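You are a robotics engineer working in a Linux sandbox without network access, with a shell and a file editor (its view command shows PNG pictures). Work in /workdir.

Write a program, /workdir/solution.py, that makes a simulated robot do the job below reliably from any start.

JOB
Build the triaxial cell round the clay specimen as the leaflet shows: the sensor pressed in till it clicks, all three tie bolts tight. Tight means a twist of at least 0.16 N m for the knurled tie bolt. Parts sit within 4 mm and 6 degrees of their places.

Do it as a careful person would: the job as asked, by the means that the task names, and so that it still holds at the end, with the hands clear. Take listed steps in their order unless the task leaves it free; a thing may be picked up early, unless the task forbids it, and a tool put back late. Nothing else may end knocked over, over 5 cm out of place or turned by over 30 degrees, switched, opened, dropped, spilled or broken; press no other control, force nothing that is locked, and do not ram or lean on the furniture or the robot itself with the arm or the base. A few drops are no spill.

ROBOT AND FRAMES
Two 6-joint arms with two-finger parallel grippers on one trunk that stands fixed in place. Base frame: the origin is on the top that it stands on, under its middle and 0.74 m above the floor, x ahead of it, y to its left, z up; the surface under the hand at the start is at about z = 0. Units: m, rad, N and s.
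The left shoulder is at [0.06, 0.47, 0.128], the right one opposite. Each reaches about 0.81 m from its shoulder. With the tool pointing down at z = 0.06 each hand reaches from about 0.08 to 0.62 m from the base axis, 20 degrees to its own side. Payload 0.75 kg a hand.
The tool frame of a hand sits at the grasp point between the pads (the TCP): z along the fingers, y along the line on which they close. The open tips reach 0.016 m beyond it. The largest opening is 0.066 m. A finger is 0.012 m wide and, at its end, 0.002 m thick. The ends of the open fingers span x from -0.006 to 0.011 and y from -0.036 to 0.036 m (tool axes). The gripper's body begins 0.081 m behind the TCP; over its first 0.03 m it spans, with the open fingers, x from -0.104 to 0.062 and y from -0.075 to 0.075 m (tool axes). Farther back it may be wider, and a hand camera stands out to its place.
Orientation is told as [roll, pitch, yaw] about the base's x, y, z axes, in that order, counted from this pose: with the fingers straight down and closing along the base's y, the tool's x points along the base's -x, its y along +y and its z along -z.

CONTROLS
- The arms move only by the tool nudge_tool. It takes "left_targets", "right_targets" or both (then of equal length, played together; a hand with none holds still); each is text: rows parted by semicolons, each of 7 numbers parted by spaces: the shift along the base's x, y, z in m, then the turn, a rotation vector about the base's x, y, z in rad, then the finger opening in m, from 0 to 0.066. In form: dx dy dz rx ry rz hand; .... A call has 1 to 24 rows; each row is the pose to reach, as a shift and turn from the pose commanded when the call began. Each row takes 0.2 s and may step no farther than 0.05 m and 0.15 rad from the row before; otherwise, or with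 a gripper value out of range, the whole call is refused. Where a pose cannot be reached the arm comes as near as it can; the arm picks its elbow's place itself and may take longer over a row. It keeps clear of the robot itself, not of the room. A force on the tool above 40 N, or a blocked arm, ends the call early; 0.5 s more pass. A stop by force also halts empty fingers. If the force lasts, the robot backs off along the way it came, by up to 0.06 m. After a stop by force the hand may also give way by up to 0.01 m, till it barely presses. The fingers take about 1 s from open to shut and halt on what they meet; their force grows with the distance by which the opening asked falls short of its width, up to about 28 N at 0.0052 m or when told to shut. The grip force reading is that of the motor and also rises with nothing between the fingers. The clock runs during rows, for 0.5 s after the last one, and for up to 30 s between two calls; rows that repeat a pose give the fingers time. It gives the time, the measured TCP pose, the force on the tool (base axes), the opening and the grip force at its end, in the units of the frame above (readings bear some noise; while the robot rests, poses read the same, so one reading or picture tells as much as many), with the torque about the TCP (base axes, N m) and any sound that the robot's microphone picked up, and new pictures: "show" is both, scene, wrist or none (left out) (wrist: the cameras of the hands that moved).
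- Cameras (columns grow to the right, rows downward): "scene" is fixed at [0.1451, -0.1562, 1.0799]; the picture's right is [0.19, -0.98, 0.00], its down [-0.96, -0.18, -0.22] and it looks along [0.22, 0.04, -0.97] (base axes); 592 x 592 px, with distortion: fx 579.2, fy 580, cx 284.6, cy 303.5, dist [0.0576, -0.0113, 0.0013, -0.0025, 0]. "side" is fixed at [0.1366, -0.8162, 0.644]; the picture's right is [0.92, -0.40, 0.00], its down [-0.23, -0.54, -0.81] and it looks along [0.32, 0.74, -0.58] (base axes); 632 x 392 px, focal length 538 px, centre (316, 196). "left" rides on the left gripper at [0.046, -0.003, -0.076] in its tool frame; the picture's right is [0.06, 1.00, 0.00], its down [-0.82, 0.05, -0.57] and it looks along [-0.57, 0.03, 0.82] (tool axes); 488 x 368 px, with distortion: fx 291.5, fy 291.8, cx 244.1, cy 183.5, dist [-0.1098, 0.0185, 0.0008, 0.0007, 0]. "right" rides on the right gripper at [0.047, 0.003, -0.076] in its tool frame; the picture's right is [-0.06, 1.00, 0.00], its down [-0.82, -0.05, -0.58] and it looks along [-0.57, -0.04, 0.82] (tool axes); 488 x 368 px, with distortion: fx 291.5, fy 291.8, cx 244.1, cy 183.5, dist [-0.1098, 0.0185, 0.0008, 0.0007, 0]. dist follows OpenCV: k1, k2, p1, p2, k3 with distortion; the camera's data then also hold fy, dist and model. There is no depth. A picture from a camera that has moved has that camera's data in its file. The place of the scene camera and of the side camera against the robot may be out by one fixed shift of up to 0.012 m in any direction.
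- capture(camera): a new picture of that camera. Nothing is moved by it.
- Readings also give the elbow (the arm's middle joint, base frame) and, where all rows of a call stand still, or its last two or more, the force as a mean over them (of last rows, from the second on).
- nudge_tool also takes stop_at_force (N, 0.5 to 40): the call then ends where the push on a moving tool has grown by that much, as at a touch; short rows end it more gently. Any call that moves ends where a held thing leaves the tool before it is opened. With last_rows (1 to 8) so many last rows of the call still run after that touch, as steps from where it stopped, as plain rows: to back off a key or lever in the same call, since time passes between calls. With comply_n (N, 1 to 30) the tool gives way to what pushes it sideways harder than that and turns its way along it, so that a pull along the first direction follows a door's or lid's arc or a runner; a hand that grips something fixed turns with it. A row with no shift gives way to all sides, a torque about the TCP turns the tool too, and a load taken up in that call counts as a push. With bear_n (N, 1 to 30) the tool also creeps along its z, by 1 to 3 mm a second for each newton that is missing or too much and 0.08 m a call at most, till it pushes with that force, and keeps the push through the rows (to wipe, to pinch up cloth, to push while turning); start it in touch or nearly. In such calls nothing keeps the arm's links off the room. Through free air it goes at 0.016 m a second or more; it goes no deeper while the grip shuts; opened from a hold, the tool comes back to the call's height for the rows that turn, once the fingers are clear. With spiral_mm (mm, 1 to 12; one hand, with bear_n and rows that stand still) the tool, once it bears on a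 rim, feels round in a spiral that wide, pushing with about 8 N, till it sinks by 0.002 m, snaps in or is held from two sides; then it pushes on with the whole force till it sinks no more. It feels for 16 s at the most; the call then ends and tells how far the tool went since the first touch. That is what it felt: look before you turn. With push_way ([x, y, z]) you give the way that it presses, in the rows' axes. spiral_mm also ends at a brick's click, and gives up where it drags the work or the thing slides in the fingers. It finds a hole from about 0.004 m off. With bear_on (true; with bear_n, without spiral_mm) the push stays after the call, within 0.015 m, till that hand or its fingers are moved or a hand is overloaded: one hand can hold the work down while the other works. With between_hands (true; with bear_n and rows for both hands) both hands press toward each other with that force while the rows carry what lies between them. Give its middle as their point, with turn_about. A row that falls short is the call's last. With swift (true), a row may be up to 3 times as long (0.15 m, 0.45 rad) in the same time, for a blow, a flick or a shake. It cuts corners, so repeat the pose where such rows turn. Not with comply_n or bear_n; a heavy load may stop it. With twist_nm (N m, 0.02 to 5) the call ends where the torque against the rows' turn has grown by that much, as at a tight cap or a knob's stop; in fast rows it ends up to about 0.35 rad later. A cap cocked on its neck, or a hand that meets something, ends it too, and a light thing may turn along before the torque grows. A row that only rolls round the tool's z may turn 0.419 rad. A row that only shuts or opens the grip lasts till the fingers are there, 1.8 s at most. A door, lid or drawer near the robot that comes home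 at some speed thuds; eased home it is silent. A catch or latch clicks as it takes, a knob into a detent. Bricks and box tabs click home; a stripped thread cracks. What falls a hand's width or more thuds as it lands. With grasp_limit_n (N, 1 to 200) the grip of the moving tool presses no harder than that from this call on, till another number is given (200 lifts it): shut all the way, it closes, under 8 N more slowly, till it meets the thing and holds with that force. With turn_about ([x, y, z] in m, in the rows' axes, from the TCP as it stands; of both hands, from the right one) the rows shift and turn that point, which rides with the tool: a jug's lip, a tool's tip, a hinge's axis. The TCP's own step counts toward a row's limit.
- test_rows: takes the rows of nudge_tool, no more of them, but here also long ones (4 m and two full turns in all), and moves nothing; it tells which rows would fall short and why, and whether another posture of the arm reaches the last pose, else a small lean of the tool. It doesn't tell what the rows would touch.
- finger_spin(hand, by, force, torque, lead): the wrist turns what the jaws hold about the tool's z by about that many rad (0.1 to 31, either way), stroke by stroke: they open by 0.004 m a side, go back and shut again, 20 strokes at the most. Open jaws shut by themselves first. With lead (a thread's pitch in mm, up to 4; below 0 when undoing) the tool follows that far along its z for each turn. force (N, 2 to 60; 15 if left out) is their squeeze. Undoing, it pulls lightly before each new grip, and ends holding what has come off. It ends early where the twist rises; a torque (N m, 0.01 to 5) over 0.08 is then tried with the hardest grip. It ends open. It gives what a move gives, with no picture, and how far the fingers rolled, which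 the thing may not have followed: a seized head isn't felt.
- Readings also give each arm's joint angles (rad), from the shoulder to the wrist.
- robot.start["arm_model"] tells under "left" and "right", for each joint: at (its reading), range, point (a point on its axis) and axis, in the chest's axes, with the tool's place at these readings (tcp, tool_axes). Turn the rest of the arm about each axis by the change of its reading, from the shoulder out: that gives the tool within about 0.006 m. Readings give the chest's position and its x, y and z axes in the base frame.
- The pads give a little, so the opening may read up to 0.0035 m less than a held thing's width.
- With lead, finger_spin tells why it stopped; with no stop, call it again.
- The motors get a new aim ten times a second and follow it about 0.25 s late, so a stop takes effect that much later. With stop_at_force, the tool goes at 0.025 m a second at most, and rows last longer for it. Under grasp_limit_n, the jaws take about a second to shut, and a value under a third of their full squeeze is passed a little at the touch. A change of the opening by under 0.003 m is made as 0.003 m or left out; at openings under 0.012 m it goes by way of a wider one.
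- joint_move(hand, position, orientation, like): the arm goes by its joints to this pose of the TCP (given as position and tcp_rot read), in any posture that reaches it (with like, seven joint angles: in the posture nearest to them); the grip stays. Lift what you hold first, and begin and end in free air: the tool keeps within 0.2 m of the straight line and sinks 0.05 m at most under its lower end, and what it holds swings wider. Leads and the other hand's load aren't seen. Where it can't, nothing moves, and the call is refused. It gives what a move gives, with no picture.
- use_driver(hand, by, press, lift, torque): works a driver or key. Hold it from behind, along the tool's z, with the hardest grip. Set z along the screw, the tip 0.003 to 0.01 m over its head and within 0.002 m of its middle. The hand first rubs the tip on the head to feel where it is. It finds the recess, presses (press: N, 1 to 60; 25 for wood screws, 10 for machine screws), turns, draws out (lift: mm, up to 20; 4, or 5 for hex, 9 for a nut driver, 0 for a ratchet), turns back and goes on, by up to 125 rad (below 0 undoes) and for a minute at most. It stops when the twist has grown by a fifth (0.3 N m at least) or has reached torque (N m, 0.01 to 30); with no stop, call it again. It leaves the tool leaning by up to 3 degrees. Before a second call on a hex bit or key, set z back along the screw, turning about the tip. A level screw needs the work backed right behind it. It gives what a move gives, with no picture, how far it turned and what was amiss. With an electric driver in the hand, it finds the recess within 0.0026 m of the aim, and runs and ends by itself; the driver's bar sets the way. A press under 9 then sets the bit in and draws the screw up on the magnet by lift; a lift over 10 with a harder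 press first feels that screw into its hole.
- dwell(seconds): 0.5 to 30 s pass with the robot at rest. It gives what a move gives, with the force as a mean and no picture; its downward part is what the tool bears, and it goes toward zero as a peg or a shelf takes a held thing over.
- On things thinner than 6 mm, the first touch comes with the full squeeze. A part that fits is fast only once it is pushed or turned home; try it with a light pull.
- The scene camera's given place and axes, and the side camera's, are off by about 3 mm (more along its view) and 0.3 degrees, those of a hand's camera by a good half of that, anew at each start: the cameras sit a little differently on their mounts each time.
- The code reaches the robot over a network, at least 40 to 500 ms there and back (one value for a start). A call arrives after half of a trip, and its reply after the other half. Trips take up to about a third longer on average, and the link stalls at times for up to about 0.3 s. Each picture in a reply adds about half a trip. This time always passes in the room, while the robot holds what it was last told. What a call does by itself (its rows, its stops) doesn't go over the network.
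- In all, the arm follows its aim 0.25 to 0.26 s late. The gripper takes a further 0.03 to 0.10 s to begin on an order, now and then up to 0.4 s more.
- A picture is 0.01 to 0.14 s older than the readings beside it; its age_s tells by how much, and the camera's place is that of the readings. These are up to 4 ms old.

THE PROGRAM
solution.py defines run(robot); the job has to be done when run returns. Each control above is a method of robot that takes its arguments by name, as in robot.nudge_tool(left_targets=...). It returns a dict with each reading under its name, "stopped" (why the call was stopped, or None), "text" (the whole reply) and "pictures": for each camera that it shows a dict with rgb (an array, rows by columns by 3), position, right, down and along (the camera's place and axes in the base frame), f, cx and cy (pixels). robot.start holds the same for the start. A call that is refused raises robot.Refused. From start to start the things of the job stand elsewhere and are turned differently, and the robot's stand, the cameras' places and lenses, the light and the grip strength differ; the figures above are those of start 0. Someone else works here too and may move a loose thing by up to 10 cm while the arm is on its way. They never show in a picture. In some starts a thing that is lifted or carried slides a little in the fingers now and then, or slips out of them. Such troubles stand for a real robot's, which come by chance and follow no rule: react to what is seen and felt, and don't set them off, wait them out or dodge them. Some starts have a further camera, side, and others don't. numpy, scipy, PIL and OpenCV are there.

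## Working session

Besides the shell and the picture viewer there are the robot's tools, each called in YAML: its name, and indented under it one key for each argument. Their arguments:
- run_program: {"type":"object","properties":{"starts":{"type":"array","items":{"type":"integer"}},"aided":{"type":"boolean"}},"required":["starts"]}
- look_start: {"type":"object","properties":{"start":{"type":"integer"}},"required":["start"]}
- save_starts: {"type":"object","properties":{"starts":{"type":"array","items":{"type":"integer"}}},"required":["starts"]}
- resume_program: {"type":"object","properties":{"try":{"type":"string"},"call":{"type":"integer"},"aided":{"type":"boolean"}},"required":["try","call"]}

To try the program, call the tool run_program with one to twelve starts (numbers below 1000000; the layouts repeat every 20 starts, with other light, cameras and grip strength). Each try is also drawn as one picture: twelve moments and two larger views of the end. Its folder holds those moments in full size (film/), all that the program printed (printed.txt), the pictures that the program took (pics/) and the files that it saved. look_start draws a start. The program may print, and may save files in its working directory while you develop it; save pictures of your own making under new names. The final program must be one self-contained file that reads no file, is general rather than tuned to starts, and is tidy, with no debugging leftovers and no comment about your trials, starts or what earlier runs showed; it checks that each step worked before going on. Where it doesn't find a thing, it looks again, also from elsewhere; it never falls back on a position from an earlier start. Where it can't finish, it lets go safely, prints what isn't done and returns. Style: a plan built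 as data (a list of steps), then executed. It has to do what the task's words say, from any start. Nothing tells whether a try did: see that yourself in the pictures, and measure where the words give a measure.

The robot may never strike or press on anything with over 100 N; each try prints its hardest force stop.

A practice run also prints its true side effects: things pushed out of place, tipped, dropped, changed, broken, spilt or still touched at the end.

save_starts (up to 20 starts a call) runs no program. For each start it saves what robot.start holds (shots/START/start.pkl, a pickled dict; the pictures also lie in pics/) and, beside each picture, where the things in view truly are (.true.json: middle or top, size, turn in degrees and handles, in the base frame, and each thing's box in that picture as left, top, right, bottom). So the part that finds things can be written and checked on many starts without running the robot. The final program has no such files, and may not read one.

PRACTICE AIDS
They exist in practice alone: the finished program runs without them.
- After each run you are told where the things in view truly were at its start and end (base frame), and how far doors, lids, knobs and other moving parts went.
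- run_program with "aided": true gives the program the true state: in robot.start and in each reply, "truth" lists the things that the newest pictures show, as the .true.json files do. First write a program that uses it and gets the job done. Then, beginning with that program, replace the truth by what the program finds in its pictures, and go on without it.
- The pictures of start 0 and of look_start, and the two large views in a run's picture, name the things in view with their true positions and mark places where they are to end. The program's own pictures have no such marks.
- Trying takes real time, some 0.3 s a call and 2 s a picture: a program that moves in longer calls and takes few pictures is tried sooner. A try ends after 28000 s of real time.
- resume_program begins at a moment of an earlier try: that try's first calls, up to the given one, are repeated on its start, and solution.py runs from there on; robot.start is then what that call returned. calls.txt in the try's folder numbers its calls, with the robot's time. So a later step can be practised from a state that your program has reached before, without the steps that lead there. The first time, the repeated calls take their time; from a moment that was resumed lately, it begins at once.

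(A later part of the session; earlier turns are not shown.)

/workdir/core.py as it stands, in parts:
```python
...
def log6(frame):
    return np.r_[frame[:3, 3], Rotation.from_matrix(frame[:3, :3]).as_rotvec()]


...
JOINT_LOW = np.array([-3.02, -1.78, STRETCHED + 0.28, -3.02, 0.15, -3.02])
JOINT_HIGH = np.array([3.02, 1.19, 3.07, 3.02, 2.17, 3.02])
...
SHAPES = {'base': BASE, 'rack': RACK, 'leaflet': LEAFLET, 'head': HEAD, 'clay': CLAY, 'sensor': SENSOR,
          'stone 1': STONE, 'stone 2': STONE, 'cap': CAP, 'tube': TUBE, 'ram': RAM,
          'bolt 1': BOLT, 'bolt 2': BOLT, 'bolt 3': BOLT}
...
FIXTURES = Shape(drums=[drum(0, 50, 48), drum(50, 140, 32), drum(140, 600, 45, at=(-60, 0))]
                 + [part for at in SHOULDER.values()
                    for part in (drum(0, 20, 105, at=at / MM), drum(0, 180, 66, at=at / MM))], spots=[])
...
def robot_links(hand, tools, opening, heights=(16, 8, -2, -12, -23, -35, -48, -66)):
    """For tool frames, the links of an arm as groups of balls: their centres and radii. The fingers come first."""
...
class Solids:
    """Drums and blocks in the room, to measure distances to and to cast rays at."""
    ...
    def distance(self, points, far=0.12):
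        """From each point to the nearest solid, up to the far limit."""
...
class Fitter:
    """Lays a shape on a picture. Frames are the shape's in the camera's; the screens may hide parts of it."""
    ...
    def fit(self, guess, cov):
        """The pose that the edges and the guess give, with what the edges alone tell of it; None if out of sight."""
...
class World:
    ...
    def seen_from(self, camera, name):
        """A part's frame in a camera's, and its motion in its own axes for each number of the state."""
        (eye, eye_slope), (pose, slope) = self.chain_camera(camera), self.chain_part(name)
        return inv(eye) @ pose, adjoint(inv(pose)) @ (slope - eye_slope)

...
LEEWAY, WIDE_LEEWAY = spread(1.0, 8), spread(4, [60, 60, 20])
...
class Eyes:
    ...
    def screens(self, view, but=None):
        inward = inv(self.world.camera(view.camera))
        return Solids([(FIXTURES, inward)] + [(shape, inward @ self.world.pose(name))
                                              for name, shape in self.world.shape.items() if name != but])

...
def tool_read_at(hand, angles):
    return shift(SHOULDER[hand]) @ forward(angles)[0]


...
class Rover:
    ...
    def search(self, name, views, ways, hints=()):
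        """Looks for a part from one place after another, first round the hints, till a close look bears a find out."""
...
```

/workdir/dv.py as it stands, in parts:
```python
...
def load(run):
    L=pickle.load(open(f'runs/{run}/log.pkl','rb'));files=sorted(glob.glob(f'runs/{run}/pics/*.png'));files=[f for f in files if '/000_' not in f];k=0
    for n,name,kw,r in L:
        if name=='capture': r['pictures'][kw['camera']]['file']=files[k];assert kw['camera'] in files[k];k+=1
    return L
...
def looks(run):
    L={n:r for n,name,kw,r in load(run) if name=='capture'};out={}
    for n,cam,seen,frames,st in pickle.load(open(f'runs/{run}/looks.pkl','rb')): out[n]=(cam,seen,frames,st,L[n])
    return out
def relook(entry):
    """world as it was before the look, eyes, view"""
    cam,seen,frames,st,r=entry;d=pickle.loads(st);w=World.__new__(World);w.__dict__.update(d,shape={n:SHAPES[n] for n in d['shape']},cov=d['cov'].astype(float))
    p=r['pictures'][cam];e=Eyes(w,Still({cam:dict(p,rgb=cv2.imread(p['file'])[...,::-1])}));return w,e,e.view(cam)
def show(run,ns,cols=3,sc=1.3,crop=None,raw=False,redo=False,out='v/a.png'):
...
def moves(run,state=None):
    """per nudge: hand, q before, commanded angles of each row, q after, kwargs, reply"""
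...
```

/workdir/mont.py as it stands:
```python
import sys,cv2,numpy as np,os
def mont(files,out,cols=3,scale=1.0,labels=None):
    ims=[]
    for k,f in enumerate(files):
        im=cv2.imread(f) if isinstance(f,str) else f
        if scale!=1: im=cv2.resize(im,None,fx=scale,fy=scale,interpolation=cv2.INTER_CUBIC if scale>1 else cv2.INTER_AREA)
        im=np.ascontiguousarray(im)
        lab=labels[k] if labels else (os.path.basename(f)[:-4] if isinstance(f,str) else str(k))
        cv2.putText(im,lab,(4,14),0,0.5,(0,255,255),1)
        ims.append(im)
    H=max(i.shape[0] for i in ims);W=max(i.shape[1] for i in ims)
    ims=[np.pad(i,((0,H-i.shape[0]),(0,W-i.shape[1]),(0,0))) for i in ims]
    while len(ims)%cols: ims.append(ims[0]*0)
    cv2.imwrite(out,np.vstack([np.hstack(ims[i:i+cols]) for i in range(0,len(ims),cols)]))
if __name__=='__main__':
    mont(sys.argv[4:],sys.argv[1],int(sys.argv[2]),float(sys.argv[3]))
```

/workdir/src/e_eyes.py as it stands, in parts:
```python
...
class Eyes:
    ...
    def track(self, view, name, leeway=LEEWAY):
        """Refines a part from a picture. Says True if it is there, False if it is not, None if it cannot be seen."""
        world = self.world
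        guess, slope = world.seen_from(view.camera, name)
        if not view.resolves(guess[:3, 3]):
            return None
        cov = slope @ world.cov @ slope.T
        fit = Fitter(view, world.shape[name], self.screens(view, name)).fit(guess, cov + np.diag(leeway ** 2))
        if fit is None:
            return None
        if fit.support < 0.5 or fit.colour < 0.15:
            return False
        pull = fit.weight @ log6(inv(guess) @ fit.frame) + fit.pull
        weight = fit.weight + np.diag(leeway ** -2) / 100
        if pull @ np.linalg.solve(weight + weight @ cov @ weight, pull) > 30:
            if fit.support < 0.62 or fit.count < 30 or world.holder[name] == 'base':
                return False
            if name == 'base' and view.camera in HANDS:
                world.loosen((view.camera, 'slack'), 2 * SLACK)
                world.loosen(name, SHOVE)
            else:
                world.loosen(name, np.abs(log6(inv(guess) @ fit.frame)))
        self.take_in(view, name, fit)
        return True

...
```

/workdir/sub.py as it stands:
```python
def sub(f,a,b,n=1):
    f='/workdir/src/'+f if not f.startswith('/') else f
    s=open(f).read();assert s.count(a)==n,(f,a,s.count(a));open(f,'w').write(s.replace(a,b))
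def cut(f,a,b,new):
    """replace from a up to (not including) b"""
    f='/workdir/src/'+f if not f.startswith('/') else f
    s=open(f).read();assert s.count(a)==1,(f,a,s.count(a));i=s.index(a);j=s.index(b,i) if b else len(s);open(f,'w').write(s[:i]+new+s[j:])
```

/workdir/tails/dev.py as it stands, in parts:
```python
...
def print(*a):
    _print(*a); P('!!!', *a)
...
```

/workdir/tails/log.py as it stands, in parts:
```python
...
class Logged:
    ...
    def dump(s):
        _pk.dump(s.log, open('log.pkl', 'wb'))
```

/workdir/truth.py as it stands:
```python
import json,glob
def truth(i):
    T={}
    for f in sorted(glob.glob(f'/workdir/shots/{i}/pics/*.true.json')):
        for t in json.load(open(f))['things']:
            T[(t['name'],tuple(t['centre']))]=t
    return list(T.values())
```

View /workdir/v/a.png

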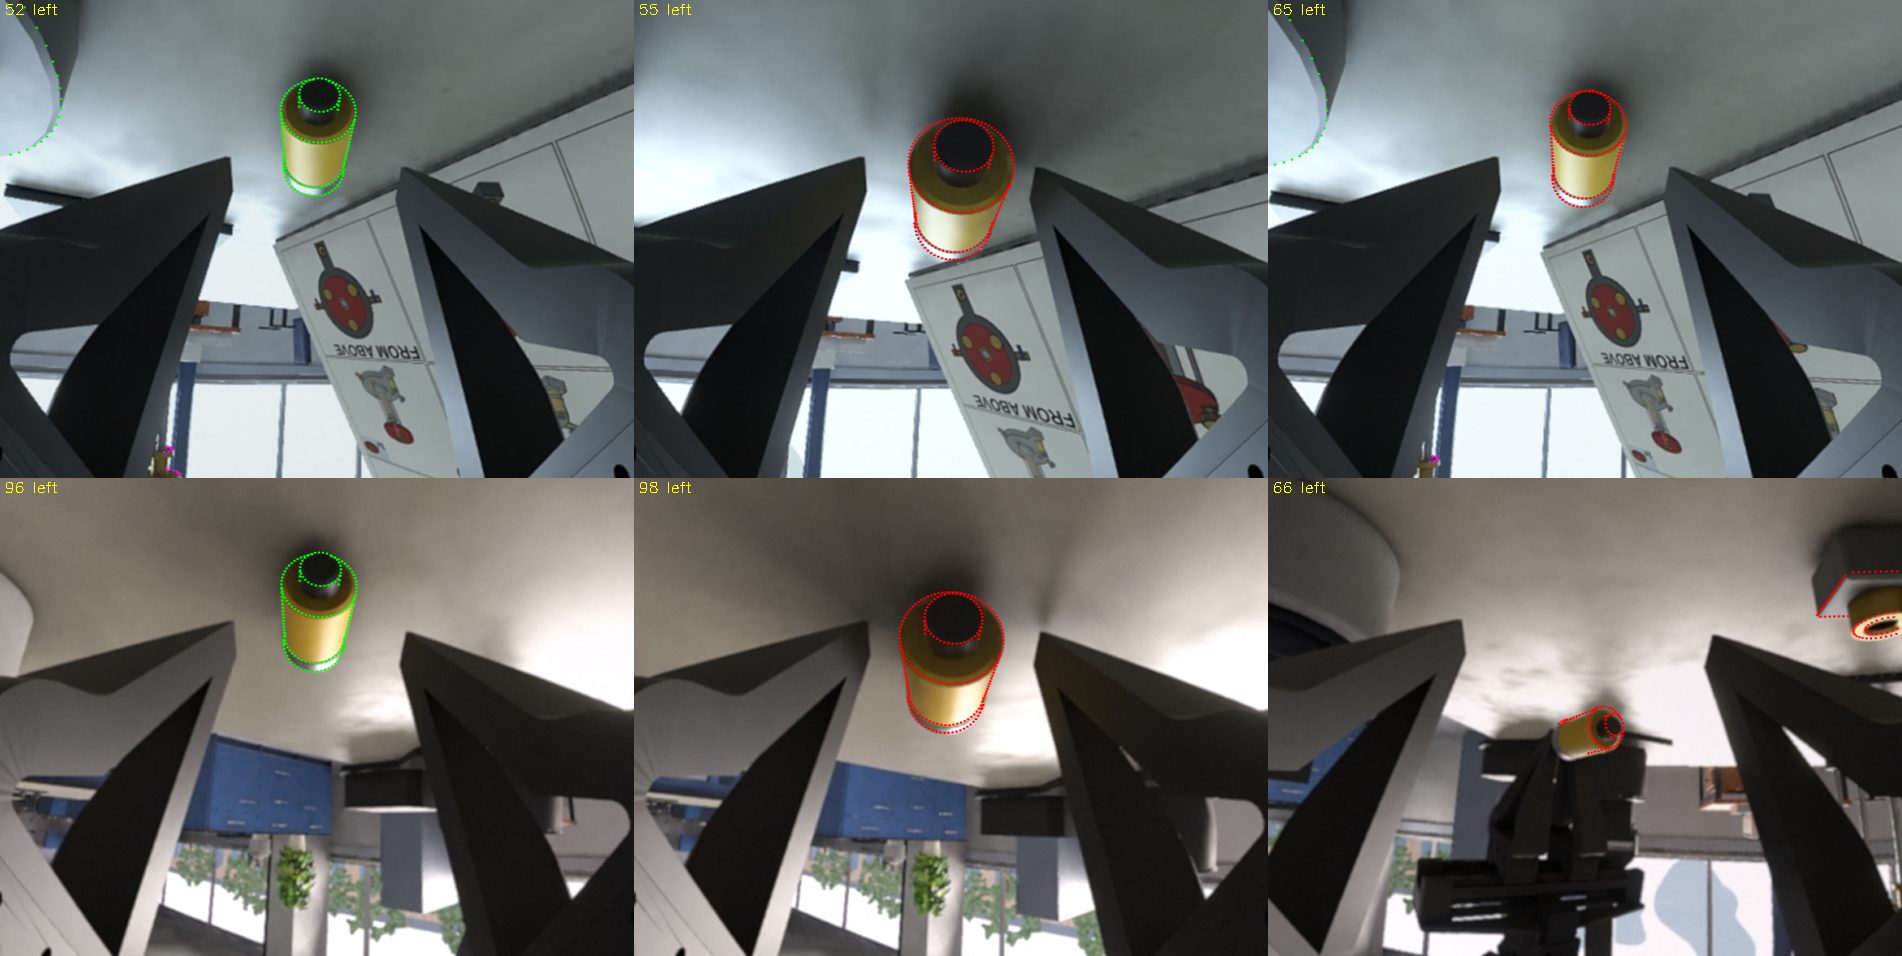

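```bash
cd /workdir; ls -la runs/022_start10[05]/looks.pkl; free -m; cat > t6.py <<'E'
from dv import *
import random
rows=[]
for run in sorted(glob.glob('runs/022_*')):
    run=run.split('/')[1]
    if not os.path.exists(f'runs/{run}/looks.pkl'): continue
    K=looks(run);ns=[n for n in K if n<460 and any(s is False for s in K[n][1].values())];random.seed(1)
    for n in random.sample(ns,min(len(ns),25)):
        w,e,v=relook(K[n])
        for name,s in K[n][1].items():
            if s is not False or name not in w.shape: continue
            g=K[n][2][name];sl=w.seen_from(K[n][0],name)[1];cov=sl@w.cov@sl.T
            f=Fitter(v,SHAPES[name],e.screens(v,name)).fit(g,cov+np.diag(LEEWAY**2))
            if f: rows.append((run[9:],n,K[n][0],name,f.support,f.colour,f.count,norm(log6(inv(g)@f.frame)[:3])*1000,norm(g[:3,3])))
    del K
pickle.dump(rows,open('v/rej.pkl','wb'))
from collections import Counter
print(len(rows),Counter((r[3].split()[0],'sup' if r[4]<.5 else 'col' if r[5]<.15 else 'far') for r in rows))
for r in rows:
    if r[4]>=.62 and r[5]<.15: print(*r[:4],'%.2f %.2f %d %.1f %.2f'%r[4:],end=' | ')
E
time python3 t6.py | head -c 5000
```

```text
-rw-r--r-- 1 agent agent 58699973 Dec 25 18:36 runs/022_start100/looks.pkl
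-rw-r--r-- 1 agent agent  6709192 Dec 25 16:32 runs/022_start105/looks.pkl
               total        used        free      shared  buff/cache   available
Mem:            3984         366        3376          13         482        3617
Swap:              0           0           0Traceback (most recent call last):
  File "/workdir/t6.py", line 7, in <module>
    K=looks(run);ns=[n for n in K if n<460 and any(s is False for s in K[n][1].values())];random.seed(1)
  File "/workdir/dv.py", line 60, in looks
    L={n:r for n,name,kw,r in load(run) if name=='capture'};out={}
                              ~~~~^^^^^
  File "/workdir/dv.py", line 41, in load
    if name=='capture': r['pictures'][kw['camera']]['file']=files[k];assert kw['camera'] in files[k];k+=1
                                                                            ^^^^^^^^^^^^^^^^^^^^^^^^
AssertionError

real	0m0.271s
user	0m0.248s
sys	0m0.024s
```

```bash
cd /workdir; sed -i "s|files=sorted(glob.glob(f'runs/{run}/pics/\*.png'));|files=sorted(glob.glob(f'runs/{run}/pics/*.png'),key=lambda f:int(f.split('/')[-1].split('_')[0]));|" dv.py; ls runs/022_start101 runs/022_start101/pics; sed -i "s/if not os.path.exists(f'runs\/{run}\/looks.pkl'): continue/if not os.path.exists(f'runs\/{run}\/looks.pkl') or '101' in run: continue/" t6.py; time python3 t6.py | head -c 5000
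```

```text
runs/022_start101:
calls.txt
dev.txt
film
film.png
pics
printed.txt
solution.py

runs/022_start101/pics:
000_left.json
000_left.png
000_right.json
000_right.png
000_scene.json
000_scene.png
000_side.json
000_side.png
009_scene.json
009_scene.png
257 Counter({('sensor', 'col'): 43, ('stone', 'col'): 38, ('base', 'col'): 34, ('tube', 'col'): 24, ('sensor', 'far'): 23, ('head', 'sup'): 22, ('head', 'col'): 16, ('tube', 'far'): 13, ('tube', 'sup'): 11, ('stone', 'far'): 9, ('cap', 'col'): 7, ('bolt', 'col'): 5, ('bolt', 'sup'): 3, ('ram', 'col'): 2, ('cap', 'far'): 2, ('stone', 'sup'): 2, ('clay', 'col'): 1, ('sensor', 'sup'): 1, ('head', 'far'): 1})
100 162 left stone 2 0.74 0.13 27 1.4 0.23 | 100 420 left base 0.82 0.10 123 1.8 0.28 | 100 77 left base 0.95 0.12 87 1.3 0.42 | 100 210 right stone 2 0.97 0.00 39 1.0 0.19 | 100 136 right stone 1 0.91 0.00 34 0.1 0.19 | 100 390 left base 0.84 0.11 116 2.2 0.27 | 100 390 left tube 0.95 0.08 43 0.3 0.25 | 100 375 left tube 0.93 0.09 43 0.3 0.25 | 100 381 left tube 0.86 0.08 43 0.5 0.25 | 100 328 left sensor 0.70 0.06 81 2.3 0.15 | 100 202 left stone 2 0.95 0.11 79 0.6 0.12 | 100 202 left cap 0.97 0.06 131 0.1 0.10 | 100 363 left tube 0.93 0.08 43 0.3 0.25 | 100 111 left tube 1.00 0.13 34 0.5 0.21 | 100 73 left base 0.95 0.07 38 0.8 0.42 | 100 209 left stone 2 0.73 0.00 51 0.5 0.11 | 100 209 left cap 0.96 0.05 131 0.9 0.10 | 100 378 left tube 0.91 0.08 43 0.4 0.25 | 100 205 left stone 2 0.93 0.00 97 1.2 0.12 | 100 205 left cap 0.95 0.05 131 0.3 0.10 | 100 324 left sensor 0.64 0.08 80 1.6 0.15 | 100 324 left tube 0.87 0.14 46 0.1 0.22 | 100 347 left tube 0.87 0.14 47 0.3 0.22 | 100 206 right stone 2 0.87 0.13 63 0.2 0.19 | 100 432 left base 0.85 0.11 110 2.2 0.28 | 100 414 left base 0.80 0.08 122 1.7 0.28 | 100 367 left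 tube 0.88 0.08 43 0.4 0.25 | 100 168 left stone 2 0.91 0.04 23 0.2 0.24 | 100 411 left base 0.81 0.09 121 1.8 0.28 | 102 191 left stone 2 0.63 0.04 27 2.4 0.23 | 102 227 left stone 2 0.93 0.06 44 0.3 0.24 | 102 169 left stone 1 0.90 0.00 31 0.6 0.24 | 102 313 left bolt 3 1.00 0.00 18 0.2 0.52 | 102 307 left bolt 3 1.00 0.00 20 0.3 0.52 | 102 197 left stone 2 0.91 0.06 23 1.2 0.24 | 102 224 left stone 2 0.80 0.01 41 0.4 0.24 | 102 95 scene sensor 0.86 0.10 29 0.7 1.45 | 102 230 left stone 2 0.96 0.00 23 0.5 0.24 | 102 310 left bolt 3 1.00 0.00 21 0.0 0.52 | 102 383 left tube 0.64 0.14 39 0.4 0.21 | 102 194 left stone 2 0.75 0.03 24 1.7 0.23 | 102 390 left tube 0.74 0.13 39 0.4 0.21 | 102 380 left tube 0.72 0.12 40 0.5 0.21 | 102 405 left tube 0.72 0.13 39 0.3 0.21 | 102 237 left cap 0.94 0.08 63 0.9 0.24 | 102 237 left bolt 2 1.00 0.09 19 3.6 0.58 | 103 107 left sensor 0.79 0.10 122 0.3 0.18 | 103 236 left head 0.93 0.04 68 0.8 0.24 | 103 73 left sensor 0.91 0.13 34 3.8 0.28 | 103 143 left base 0.84 0.13 321 1.0 0.26 | 103 248 left head 0.97 0.04 65 0.6 0.24 | 103 212 left head 0.95 0.05 66 0.7 0.24 | 103 200 left head 0.91 0.04 66 0.6 0.24 | 103 140 left base 0.82 0.13 321 0.8 0.26 | 103 188 right stone 1 0.97 0.01 32 0.5 0.24 | 103 260 left head 0.92 0.04 65 0.6 0.24 | 103 70 left sensor 0.78 0.14 36 3.9 0.27 | 103 272 left head 0.94 0.04 67 0.8 0.24 | 103 224 left head 0.92 0.04 64 0.7 0.24 | 105 66 left base 0.89 0.12 74 2.4 0.26 | 105 66 left sensor 0.72 0.13 74 2.3 0.22 | 105 63 left base 0.96 0.09 75 2.3 0.26 | 105 63 left sensor 0.69 0.13 80 1.6 0.22 | 105 75 left base 0.96 0.11 75 2.4 0.26 | 105 75 left sensor 0.66 0.13 68 2.3 0.24 | 105 90 left base 0.96 0.14 75 1.8 0.26 | 105 90 left sensor 0.72 0.11 101 1.8 0.24 | 105 69 left base 0.95 0.13 74 2.3 0.26 | 105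 69 left sensor 0.75 0.15 76 2.0 0.22 | 105 80 left base 0.95 0.14 75 2.2 0.26 | 105 80 left sensor 0.76 0.14 74 2.5 0.23 | 105 86 left base 0.97 0.13 75 2.0 0.26 | 105 52 right ram 0.89 0.08 73 1.0 0.30 | 105 52 right bolt 1 1.00 0.11 22 0.6 0.23 | 106 125 left stone 1 1.00 0.06 91 0.3 0.10 | 106 280 left base 0.75 0.06 93 2.3 0.44 | 106 100 left sensor 0.89 0.00 57 0.9 0.30 | 106 170 left sensor 0.94 0.04 34 0.8 0.27 | 106 118 left base 0.92 0.03 24 1.0 0.24 | 106 233 scene sensor 0.92 0.12 39 0.6 1.06 | 106 223 left stone 2 0.78 0.00 65 1.0 0.11 | 106 226 left sensor 0.97 0.05 39 0.5 0.23 | 106 205 left base 0.84 0.01 43 2.1 0.27 | 106 149 left tube 0.71 0.13 56 0.4 0.25 | 106 116 left base 0.92 0.08 24 0.9 0.25 | 106 375 left sensor 0.90 0.03 78 0.6 0.28 | 106 288 left base 0.81 0.05 43 0.9 0.40 | 106 219 left sensor 0.91 0.13 55 1.2 0.24 | 106 219 left stone 2 0.94 0.02 53 0.6 0.12 | 106 10 left sensor 0.73 0.00 15 2.7 0.57 | 106 372 left sensor 0.91 0.04 88 0.9 0.28 | 106 399 scene sensor 0.95 0.11 41 0.4 1.06 | 106 197 left sensor 0.95 0.04 21 0.2 0.36 | 106 207 left base 0.79 0.01 28 1.6 0.23 | 106 379 left sensor 0.94 0.03 78 0.9 0.28 | 106 177 right head 0.80 0.12 35 1.5 0.55 | 106 97 left sensor 0.88 0.01 57 1.0 0.29 | 106 270 scene sensor 0.93 0.14 42 0.7 1.06 | 107 65 left sensor 0.82 0.14 175 0.8 0.14 | 107 88 left sensor 0.79 0.13 176 0.7 0.14 | 107 28 right sensor 1.00 0.00 14 1.9 0.47 | 107 121 left sensor 0.79 0.14 175 0.5 0.14 | 107 98 left sensor 0.78 0.13 175 0.7 0.14 | 109 139 right stone 1 0.93 0.04 28 0.2 0.24 | 109 205 left cap 0.97 0.03 61 1.3 0.24 | 109 138 left ram 0.76 0.11 17 0.4 0.36 | 109 249 left 
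real	0m12.930s
user	0m11.218s
sys	0m0.530s
```

```bash
cd /workdir; python3 - <<'E'
from sub import *
sub('src/e_eyes.py',"""        if fit.support < 0.5 or fit.colour < 0.15:
            return False
""","""        if fit.support < (0.5 if fit.colour > 0.15 else 0.7):
            return False
        if fit.colour < 0.15 and fit.count < 60:
            return None
""")
E
./dl 022_start103 "STEP 3" | head -c 1200; echo; python3 - <<'E'
from dv import *
M=moves('022_start103')
k=0
for n,h,q0,Q,q1,kw,r in M:
    if n>190 and (r['stopped'] or 'out of reach' in r['text']):
        print(n,h,q0*100,Q[-1]*100,q1*100,r[h+'_position']);print(r['text'][:900]);k+=1
        if k>0:break
print(JOINT_LOW*100,JOINT_HIGH*100)
E
```

```text
STEP 3 stand stone 2 call 196 cpu 57| 197 S: be cy sr te rm b1 b2 b3 |
TAKE stone 2 left cost 2.3 o57 [-88.7 37.5]| 199 l 27@374 [-0.8 0.2 0.4] | 200 L: s2 BAD head| 202 l 6@377 [-0.8 1.9 3. ] out of reach|!!! stand stone 2: the hand was stopped on its way to the stone 2| 203 grip l 49 -> 49.7 0.0 | 204 l 8@382 [ 0.9 -0.3 0.3] |!!! find again stone 2 204| 205 S: be hd cy sr cp te rm b1 b2 b3 | 207 l 18@390 [-1.4 0. 0.4] | 208 L: hd s2 | FOUND stone 2 [192.5 345.5 0. ] lean 0| 209 S: be hd cy sr s2 cp te rm b1 b2 b3 |
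TAKE stone 2 left cost 2.3 o57 [-88.7 37.5]| 211 l 18@400 [-1.8 -1.3 -0.3] | 212 L: s2 BAD head| 214 l 6@403 [-1.4 1.9 3.2] out of reach|!!! stand stone 2: the hand was stopped on its way to the stone 2| 215 grip l 49 -> 49.0 0.1 | 216 l 8@407 [ 0.7 1. -0.1] |!!! find again stone 2 216| 217 S: be hd cy sr cp te rm b1 b2 b3 | 219 l 18@416 [-0.5 0.6 -0.2] | 220 L: hd s2 | FOUND stone 2 [192.4 345.5 0. ] lean 0| 221 S: be hd cy sr s2 cp te rm b1 b2 b3 |
TAKE stone 2 left cost 2.3 o57 [-88.7 37.5]| 223 l 18@426 [-1.4 -1. -0.4] | 224 L: s2 BAD head| 226 l 6@428 [-0.1 1.5 2. ] out of reach|!!! stand stone 2: the hand was stopped on its way to the stone 2| 227 grip l 49 -> 4
201 left [  7.3 -15.9 248.4 -54.6 135.1 251.5] [ -4.8  -9.5 260.1 -64.7 114.6 254.4] [ -3.2  -9.4 260.1 -63.5 116.  254.4] [0.1937, 0.357, 0.039]
time_s: 376.6
left_position: [0.1937, 0.357, 0.039]
left_tcp_rot: [-0.024, -0.708, -2.148]
left_ft_force: [2.3, 1.2, 5.2]
left_wrist_torque: [-0.09, 0.34, -0.17]
left_opening: 0.0569
left_gripper_force: 0.0
left_joint angles: [0.033, -0.094, 0.0, 2.601, 0.635, 1.161, -2.545]
left_elbow: [0.0909, 0.4689, 0.432]
left hand out of reach, approached as far as the arm can: row 7 (row 7: the arm would meet the robot's body; short by 0.004 m and 0.0 rad)
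right_position: [0.3538, -0.2147, 0.1431]
right_tcp_rot: [0.016, -0.557, 1.229]
right_ft_force: [1.5, 0.8, -0.4]
right_wrist_torque: [0.04, 0.05, -0.02]
right_opening: 0.0659
right_gripper_force: 0.0
right_joint angles: [0.534, -0.101, 0.0, 2.084, 0.513, 0.792, -0.997]
right_elbow: [0.085, -0.455, 0.433]
left joints allow a turn about the tool's z of: [0.175, -0.175]
chest position: [0.0, -0.0001, 0.1279]
chest axes: [[1.0, 0.0, 0.0], [0.0, 1.0,
[-302.  -178.    47.6 -302.    15.  -302. ] [302. 119. 307. 302. 217. 302.]Traceback (most recent call last):
  File "<stdin>", line 2, in <module>
  File "/workdir/sub.py", line 3, in sub
    s=open(f).read();assert s.count(a)==n,(f,a,s.count(a));open(f,'w').write(s.replace(a,b))
      ~~~~^^^
FileNotFoundError: [Errno 2] No such file or directory: '/workdir/src/src/e_eyes.py'
```

```bash
cd /workdir; cat sub.py; python3 - <<'E'
from sub import *
sub('e_eyes.py',"""        if fit.support < 0.5 or fit.colour < 0.15:
            return False
""","""        if fit.support < (0.5 if fit.colour > 0.15 else 0.7):
            return False
        if fit.colour < 0.15 and fit.count < 60:
            return None
""")
from dv import *
S=Solids([(FIXTURES,np.eye(4))])
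def rep(h,q):
    T=tool_read_at(h,q);L=robot_links(h,T,0.057)
    up=L[-1]
    return [round(float((S.distance(c)-r).min()*1000)) for c,r in L[:-2]],[round(float((cdist(c,up[0])-up[1]-r[:,None]).min()*1000)) for c,r in L[2:-2]]
import re
for run in sorted(glob.glob('runs/02[012]_*')):
    run=run[5:]
    if not os.path.exists(f'runs/{run}/log.pkl'): continue
    try: M=moves(run)
    except Exception as e: continue
    k=0;best=(999,)
    for n,h,q0,Q,q1,kw,r in M:
        if 'out of reach' in r['text']:
            k+=1
            if k<3: print(run,n,h,q1*100,rep(h,q1),re.search(r'\(row.*',r['text'])[0][:90])
        elif n%3==0:
            a=rep(h,q1);best=min(best,(min(a[0][2:]),n,a))
    print('   ',run,k,best)
E
sed -n 1,162p src/a_geometry.py | grep -n "def to_polar" -A22
```

```text
def sub(f,a,b,n=1):
    f='/workdir/src/'+f if not f.startswith('/') else f
    s=open(f).read();assert s.count(a)==n,(f,a,s.count(a));open(f,'w').write(s.replace(a,b))
def cut(f,a,b,new):
    """replace from a up to (not including) b"""
    f='/workdir/src/'+f if not f.startswith('/') else f
    s=open(f).read();assert s.count(a)==1,(f,a,s.count(a));i=s.index(a);j=s.index(b,i) if b else len(s);open(f,'w').write(s[:i]+new+s[j:])
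    020_start18 0 (999,)
    021_start17 0 (34, 207, ([77, 38, 35, 34, 95, 55], [258, 273, 323, 240]))
    021_start18 0 (40, 306, ([47, 113, 40, 106, 90, 74], [171, 234, 183, 141]))
    021_start4 0 (22, 90, ([68, 35, 30, 22, 95, 43], [260, 294, 316, 231]))
    021_start8 0 (27, 126, ([30, 72, 34, 106, 27, 67], [263, 267, 311, 204]))
    022_start100 0 (74, 195, ([120, 90, 74, 106, 95, 78], [206, 257, 207, 142]))
    022_start102 0 (58, 183, ([120, 66, 58, 106, 95, 78], [295, 288, 324, 207]))
022_start103 201 left [ -3.2  -9.4 260.1 -63.5 116.  254.4] ([34, 99, 36, 83, 74, 76], [154, 226, 137, 145]) (row 7: the arm would meet the robot's body; short by 0.004 m and 0.0 rad)
022_start103 213 left [ -2.9  -9.3 260.1 -63.2 116.6 254.4] ([34, 98, 35, 82, 74, 76], [153, 226, 137, 145]) (row 7: the arm would meet the robot's body; short by 0.004 m and 0.0 rad)
    022_start103 7 (28, 129, ([98, 31, 28, 106, 41, 63], [273, 301, 323, 230]))
    022_start105 0 (66, 114, ([67, 120, 66, 106, 95, 78], [294, 339, 323, 239]))
    022_start106 0 (78, 3, ([120, 120, 102, 106, 95, 78], [210, 178, 274, 215]))
    022_start107 0 (78, 3, ([120, 120, 102, 106, 95, 78], [211, 178, 274, 215]))
    022_start109 0 (26, 90, ([88, 39, 26, 38, 95, 42], [289, 292, 338, 238]))
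    022_start111 0 (36, 249, ([120, 45, 36, 96, 95, 68], [297, 290, 339, 236]))
    022_start113 0 (24, 129, ([76, 18, 24, 32, 95, 40], [264, 282, 325, 236]))
    022_start114 0 (38, 291, ([119, 97, 102, 106, 38, 78], [196, 241, 280, 231]))
    022_start119 0 (44, 72, ([120, 51, 44, 78, 95, 71], [289, 312, 324, 218]))
131:def to_polar(hand, tool):
132-    """Bearing, radius and height about the shoulder, then heading from that bearing, tilt and roll."""
133-    offset = tool[..., :3, 3] - SHOULDER[hand]
134-    heading, pitch, roll = Rotation.from_matrix(tool[..., :3, :3] @ FINGERS_DOWN).as_euler('ZYX').T
135-    return np.stack([bearing(offset), norm(offset[..., :2], axis=-1), tool[..., 2, 3],
136-                     wrap(heading - bearing(offset)), -pitch, roll], -1)
137-
138-
139-def from_polar(hand, polar):
140-    angle, radius, height, heading, tilt, roll = np.moveaxis(np.asarray(polar, float), -1, 0)
141-    position = SHOULDER[hand] * (X + Y) + radius[..., None] * level(angle) + height[..., None] * Z
142-    return rigid(attitude(angle + heading, tilt, roll), position)
143-
144-
145-def read_tool(reply, hand):
146-    rotation = Rotation.from_euler('xyz', reply[f'{hand}_tcp_rot']).as_matrix() @ FINGERS_DOWN
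147-    return rigid(rotation, reply[f'{hand}_position'])
148-
149-
150-def read_camera(picture):
151-    axes = np.transpose([picture['right'], picture['down'], picture['along']])
152-    return rigid(Rotation.from_matrix(axes).as_matrix(), picture['position'])
153-
```

```bash
cd /workdir; ./dl 022_start109 "STEP 1" "STEP 6" | sed -e 's/ [0-9]* [lr] [0-9]*@[0-9]* \[[^]]*\] |//g; s/ [0-9]* [LRS]:[^|]*|//g' | head -c 4500; echo; echo;  ./dl 022_start114 "STEP 5" "STEP 8" | sed -e 's/ [0-9]* [lr] [0-9]*@[0-9]* \[[^]]*\] |//g' | head -c 3800
```

```text
STEP 1 stand stone 1 call 81 cpu 36|
TAKE stone 1 right cost 1.2 o57 [-24.1 7.5]| 94 grip r 0 -> 33.2 29.0 | offset stone 1 [-273.2 147.9 8.8] lean 1.0 | in hand vs plan [ -0.1 -0.2 -0.4 -24.5 8.1 0.9]| offset stone 1 [-0.9 -0.5 31.4] lean 0.4 | offset stone 1 [-0.8 -0.1 17.9] lean 0.2 | offset stone 1 [-0.1 -0. 8.8] lean 0.1 | LOWER| offset stone 1 [-0.1 0.4 0.9] lean 0.2 | 112 grip r 49 -> 49.2 0.2 | offset stone 1 [ 0.2 0.3 -0. ] lean 0.4 |
STEP 2 stand clay call 116 cpu 42|
TAKE clay left cost 1.0 o57 [39.7 30. ]| 126 grip l 0 -> 34.4 3.1 | offset clay [-277.1 290.2 -0.1] lean 0.5 | in hand vs plan [-0.3 0.4 0.1 3.7 3.1 4.4]| offset clay [ 0.6 -1.5 28.5] lean 0.2 | offset clay [ 1.1 0. 18. ] lean 0.1 | offset clay [-0.3 -1.2 10.2] lean 0.2 | offset clay [0.5 0.3 8.2] lean 0.1 | LOWER| offset clay [-0.1 0.7 0.8] lean 0.1 | 147 grip l 49 -> 49.2 0.0 | offset clay [-0.1 0.7 0.1] lean 0.0 |
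STEP 3 stand stone 2 call 151 cpu 46|
TAKE stone 2 right cost 1.4 o57 [-5.5 15. ]| 162 grip r 0 -> 33.2 28.4 | offset stone 2 [-79.8 158.9 -69.3] lean 0.8 | in hand vs plan [ 0. -0.3 -2.1 -19.5 7.4 1.5]| offset stone 2 [ 0.4 0.1 28.2] lean 0.4 | offset stone 2 [ 0.3 -0.4 16.3] lean 0.2 | offset stone 2 [-0.3 -0.5 8.1] lean 0.1 | LOWER| offset stone 2 [-0.4 0.7 0.2] lean 0.1 | 173 grip r 49 -> 49.2 0.0 | offset stone 2 [-0.6 0.4 0.1] lean 1.0 |
STEP 4 stand cap call 176 cpu 49|
TAKE cap right cost 1.3 o57 [37.9 7.5]| 184 grip r 0 -> 33.2 29.5 | offset cap [-265.9 72.5 -77.8] lean 1.7 | in hand vs plan [ 0.4 -0.6 0.1 -30.7 -18.4 -2. ]| offset cap [ 1.8 2.8 30.4] lean 0.2 | offset cap [ 0.2 0.1 16.9] lean 0.3 | offset cap [0.6 0.1 8.3] lean 0.2 | LOWER| offset cap [ 0.3 -0.1 -1.4] lean 0.1 | 202 grip r 49 -> 49.2 0.0 | offset cap [-0.3 -0.6 -1.2] lean 0.0 |
STEP 5 stand tube call 206 cpu 55|
TAKE tube left cost 2.2 o66 [31.8 45. ]| 218 grip l 0 -> 57.6 29.2 | offset tube [-44.7 310.2 26.9] lean 0.1 | in hand vs plan [ 1.1 -0.2 0.4 0.3 -2. 3.2]| offset tube [ -0.6 1.5 145.2] lean 0.7 | offset tube [ 1.2 -0.7 130.9] lean 0.3 | offset tube [ 0.8 0.6 60. ] lean 0.1 | offset tube [-1.2 -0.2 13.7] lean 0.5 | LOWER| offset tube [ 5.7 -11.4 15. ] lean 4.8 | offset tube [-2.6 -3.2 15.1] lean 0.6 | offset tube [-2.8 -3.3 15.1] lean 0.7 | offset tube [-2.8 -3.5 15. ] lean 0.6 |!!! stand tube: the tube cannot be held true to its seat| offset tube [ 14.9 -0.5 146.8] lean 2.8 | offset tube [ -1.5 -1.1 144.5] lean 2.0 | offset tube [ 0.2 -0.1 128.7] lean 0.4 UNSEEN| offset tube [ 0.6 -0. 59.4] lean 0.1 UNSEEN| offset tube [-1.3 1.2 33.9] lean 1.1 | offset tube [-1.1 -2.2 27.6] lean 1.7 | offset tube [-0.9 -3.1 27.6] lean 1.0 |!!! stand tube: the tube cannot be held true to its seat|!!! stand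 tube: the left arm has no clear way|!!! stand tube: the left arm cannot reach that far|!!! stand tube: the left arm cannot reach that far|!!! stand tube: the left arm cannot reach that far|!!! stand tube: the left arm cannot reach that far|!!! GAVE UP stand tube|!!! o clear way||During handling of the above exception, another exception occurred:||Traceback (most recent call last):| File "solution.py", line 1918, in run| for hand in HANDS: job.park(hand)| ~~~~~~~~^^^^^^| File "solution.py", line 1375, in park| self.go(hand, goal, may_park=False)| ~~~~~~~^^^^^^^^^^^^^^^^^^^^^^^^^^^^| File "solution.py", line 1385, in go| route = self.planner.route(hand, goal, 0.4 * WAY_MARGIN)| File "solution.py", line 1016, in route| raise Trouble(f'the {hand} arm has no clear way')|<run_path>.Trouble: the left arm has no clear way||



STEP 5 stand tube call 213 cpu 51| 214 S: be hd sr cp te rm b1 b2 b3 |
TAKE tube left cost 0.7 o66 [-2.2 15.2]| 216 L: hd te BAD base| 218 L: hd te | 220 L: hd te | 221 grip l 0 -> 59.1 26.8 | 223 L: be hd te | offset tube [167.1 230.6 27.9] lean 0.4 | in hand vs plan [-0.5 0.5 0.3 5.3 4.5 -0.6]| 227 L: be sr te b3 BAD bolt 2| 228 R: be cy sr cp te | offset tube [ 1.7 -2.6 145. ] lean 0.4 | 230 L: be sr te b2 b3 | 231 R: be cy sr cp te | offset tube [ -0.8 -0.3 135.7] lean 0.3 | 233 L: be sr te rm b2 b3 | 234 R: be cy sr te | offset tube [ 0.1 -0.7 58.4] lean 0.0 | 236 L: be sr te rm b1 b2 b3 | 237 R: be sr te | offset tube [ 1.1 0.2 12.6] lean 0.3 | LOWER| 239 L: be sr te rm b2 b3 | 240 R: be sr te | offset tube [ 0.1 -1.1 0.9] lean 0.1 | 241 grip l 66 -> 65.9 0.1 | 243 L: be sr te rm b1 b2 b3 | 244 R: be sr te | offset tube [0.1 0.2 0.7] lean 0.3 |
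STEP 6 stand head call 245 cpu 56| 246 S: be hd sr te rm b1 b2 b3 |
TAKE head left cost 0.7 o50 [-9.7 15. ]| 248 L: hd | 250 L: hd | 255 L: hd | 256 grip l 0 -> 27.2 27.1 | 258 L: hd | offset head [ 278.4 257.9 -105.9] lean 0.7 | in hand vs plan [ 0.1 0.1 0.9 -2.9 4.8 2.5]| 261 L: hd b2 b3 | 262 R: be hd sr te | offset head [-1.7 0.4 28.4] lean 0.8 | 265 L: hd b2 b3 | 266 R: be hd sr te | offset head [-0.1 0.7 21. ] lean 0.2 | 268 L: hd b2 b3 | 269 R: be hd sr te | offset head [-0.2 0.8 14.1] lean 0.2 | LOWER| 271 L: hd b2 b3 | 272 R: be hd sr te | offset head [-0.4 -0.7 0.3] lean 0.1 | 273 grip l 42 -> 42.6 0.0 | 275 L: hd sr b1 b2 b3 | 276 R: be hd sr te | offset head [-0.1 -0.7 0.4] lean 0.1 |
STEP 7 start bolt 1 call 277 cpu 59| 278 S: be hd sr rm b1 b2 b3 |
TAKE bolt 1 right cost 1.3 o49 [21.8 14.5]| 280 R: be sr te b1 | 282 R: be sr b1 | 284 R: be b1 | 286 grip r 0 -> 27.0 26.2 | 288 R: be sr b1 | offset bolt 1 [ 229.9 -180. 25.1] lean 1.2 | in hand vs plan [-0.1 -0.6 -0.5 -3.1 -0.6 -2.4]| 293 R: hd b1 | 294 L: be hd te b1 | offset bolt 1 [-23.6 1.3 22.3] lean 0.2 | 296 R: hd b1 | 297 L: be hd te b1 | offset bolt 1 [-23.7 2.8 8.8] lean 0.1 | 299 R: hd b1 | 300 L: be hd te b1 | offset bolt 1 [-16.8 3. 10. ] lean 0.6 | 302 R: hd b1 | 303 L: be hd te b1 | offset bolt 1 [-16.7 2.4 11.6] lean 0.8 | 307 R: b1 BAD head| 308 L: be b1 BAD tube| offset bolt 1 [-7.9 1.6 12. ] lean 1.1 | 312 R: b1 BAD head| 313 L: be b1 BAD head tube| offset bolt 1 [ 1. 1.3 14. ] lean 1.3 | 317 R: b1 BAD head| 318 L: be b1 BAD head tube| offset bolt 1 [ 1.3 0.7 13. ] lean 1.2 | 320 R: b1 BAD head| 321 L: be b1 BAD head tube| offset bolt 1 [-0.2 0.2 12.9] lean 1.0 | LOWER| 323 R: b1 BAD head| 324 L: be b1 BAD head tube| offset bolt 1 [-0.5 2. 0.9] lean 1.3 | 327 R: b1 BAD head| 328 L: be b1 BAD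 head tube| offset bolt 1 [-0.4 -0.5 13.6] lean 1.0 | 330 R: b1 BAD head| 331 L: be b1 BAD head tube| offset bolt 1 [-0.6 1.6 1.6] lean 1.3 | 334 R: b1 BAD head| 335 L: be b1 BAD head tube| offset bolt 1 [ 0.7 0.3 12.6] lean 1.0 | 337 R: b1 BAD head| 338 L: be b1 BAD head tube| offset bolt 1 [-0.2 1.8 1.4] lean 1.4 | 343 R: b1 BAD head| 344 L: be b1 BAD head tube| offset bolt 1 [ 0. 0.6 10.9] lean 1.0 | 346 R: b1 BAD head| 347 L: be b1 BAD head tube| offset bolt 1 [-0.2 2.2 1.4] lean 1.6 | 350 R: b1 BAD head| 351 L: be b1 BAD head tube| offset bolt 1 [ 0. -0. 13.4] lean 1.2 | 353 R: b1 BAD head| 354 L: be b1 BAD head tube| offset bolt 1 [-0.2 1.5 1.1] lean 1.4 | circle -2.45 | 358 grip r 41 -> 41.0 0.1 | circle 2.45 | 362 R: b1 BAD head| 363 L: be b1 BAD head tube| offset bolt 1 [-0.1 -0. -0.1] lean 0.0 |
STEP 8 start bolt 2 call 364 cpu 69|
```

```bash
cd /workdir; python3 - <<'E'
from dv import *
show('022_start114',[300,303,308,313,302,307],3,1.3)
E
./dl 022_start114 "STEP 7" "STEP 8" | grep -o "29[0-9] r [^|]*|\|30[0-9] r [^|]*|" | tr '\n' ' '; ./dl 022_start109 "STEP 5" "STEP 6" | head -c 2000 | tail -c 1400
```

```text
292 r 28@507 [ 0.8 -0.6 -1.9] | 295 r 2@510 [ 0.7 0.6 -2.4] | 298 r 2@512 [ 0.2 0.9 -1. ] | 301 r 1@514 [0.3 0.1 0.5] | 304 r 2@516 [-2.6 0.8 2.9] | 305 r 1@517 [-1.6 -0.4 -0.1] | 306 r 1@519 [-0.3 -0.2 0.9] | 309 r 2@521 [0.5 0.3 2.8] | 6 1.5 145.2] lean 0.7 | 226 l 2@441 [ 1.2 -0.6 -2.7] | 227 L: BAD tube| 228 R: be cy sr cp te | offset tube [ 1.2 -0.7 130.9] lean 0.3 | 229 l 11@445 [ 0.2 1. -2.9] | 230 l 1@446 [ 1.5 0.4 -0.6] | 231 l 1@448 [ 0.8 0.7 -0.1] | 232 L: BAD tube| 233 R: be cy sr te | offset tube [ 0.8 0.6 60. ] lean 0.1 | 234 l 7@451 [-0.1 0.2 0.3] | 235 L: b1 b2 BAD tube| 236 R: be sr te | offset tube [-1.2 -0.2 13.7] lean 0.5 | LOWER|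 237 l 4@454 [ 0.4 -0.4 1.8] | 238 L: b1 b2 b3 BAD tube| 239 R: be sr BAD tube| offset tube [ 5.7 -11.4 15. ] lean 4.8 | 240 l 1@457 [ 0.2 -0. 1.8] | 241 l 2@459 [-1.2 -1.6 2.3] | 242 l 1@460 [ 0.2 -1.4 2.3] | 243 l 1@462 [-0.2 -1.5 2.2] | 244 L: b1 b3 BAD tube| 245 R: be sr te | offset tube [-2.6 -3.2 15.1] lean 0.6 | 246 l 1@464 [-3. -1.5 1.9] | 247 l 1@465 [-2.3 -0.9 1.8] | 248 l 1@467 [-2. -1.4 1.8] | 249 L: b1 b3 BAD tube| 250 R: be sr te | offset tube [-2.8 -3.3 15.1] lean 0.7 | 251 l 1@469 [-2.3 -1.7 1.4] | 252 l 1@470 [-2.2 -1.6 1.3] | 253 l 1@472 [-1.8 -1.3 1.3] | 254 L: b1 BAD tube| 255 R: be sr te | offset tube [-2.8 -3.5 15. ] lean 0.6 |!!! stand tube: the tube cannot be held true to its seat| 256 l 1@474 [ 1.2 -0.8 1.4] | 257 l 7@477 [ 6. 5.1 -4.5] | 258 l 12@480 [ 8.5 3.9 -4.6] | 259 S: be hd sr te rm b1 b2 b3 | 260 r 1@483 [-0.3 -0. -0.2] | 261 l 7@486 [ 8.2 3.8 -6.7] | 262 L: BAD tube| 263 R: be cy sr cp BAD tube| offset tube [ 14.9 -0.5 146.8] lean 
```

View /workdir/v/a.png

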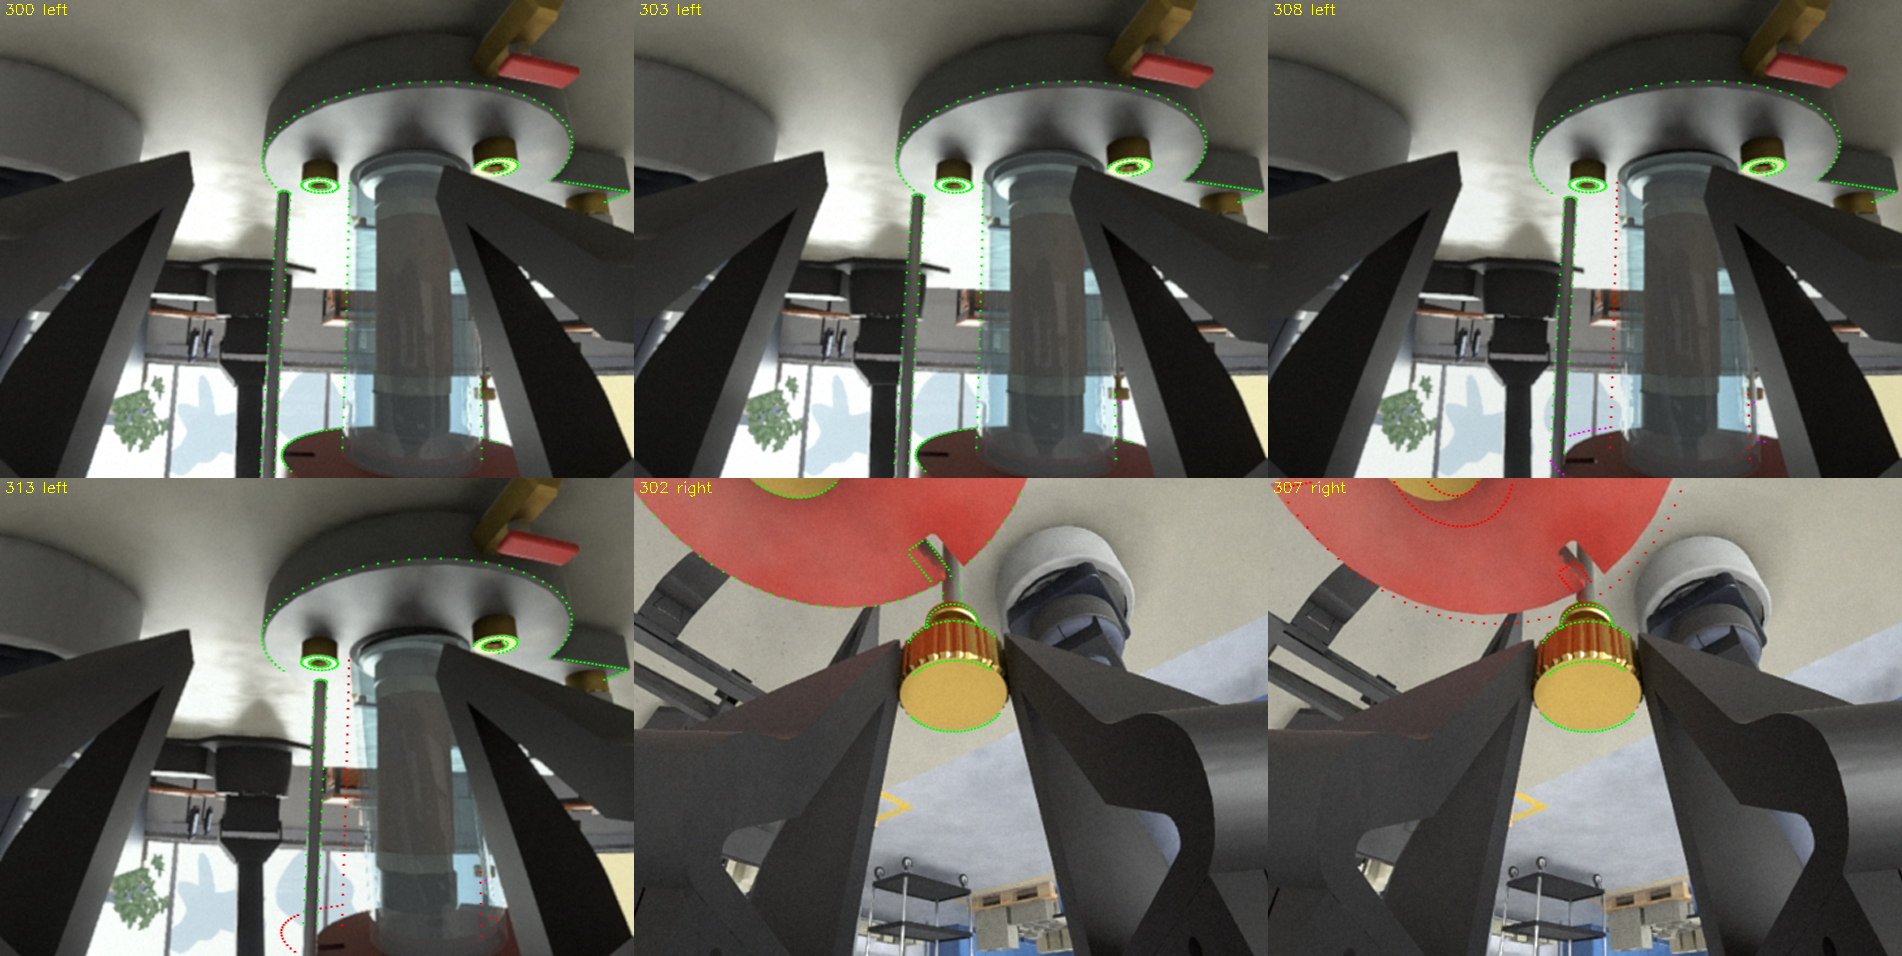

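```bash
cd /workdir; python3 - <<'E'
from dv import *
show('022_start114',[216,248,250,255,258,262,271,275,276,293,296,299],4,1.0)
E
```

```text
(no output)
```

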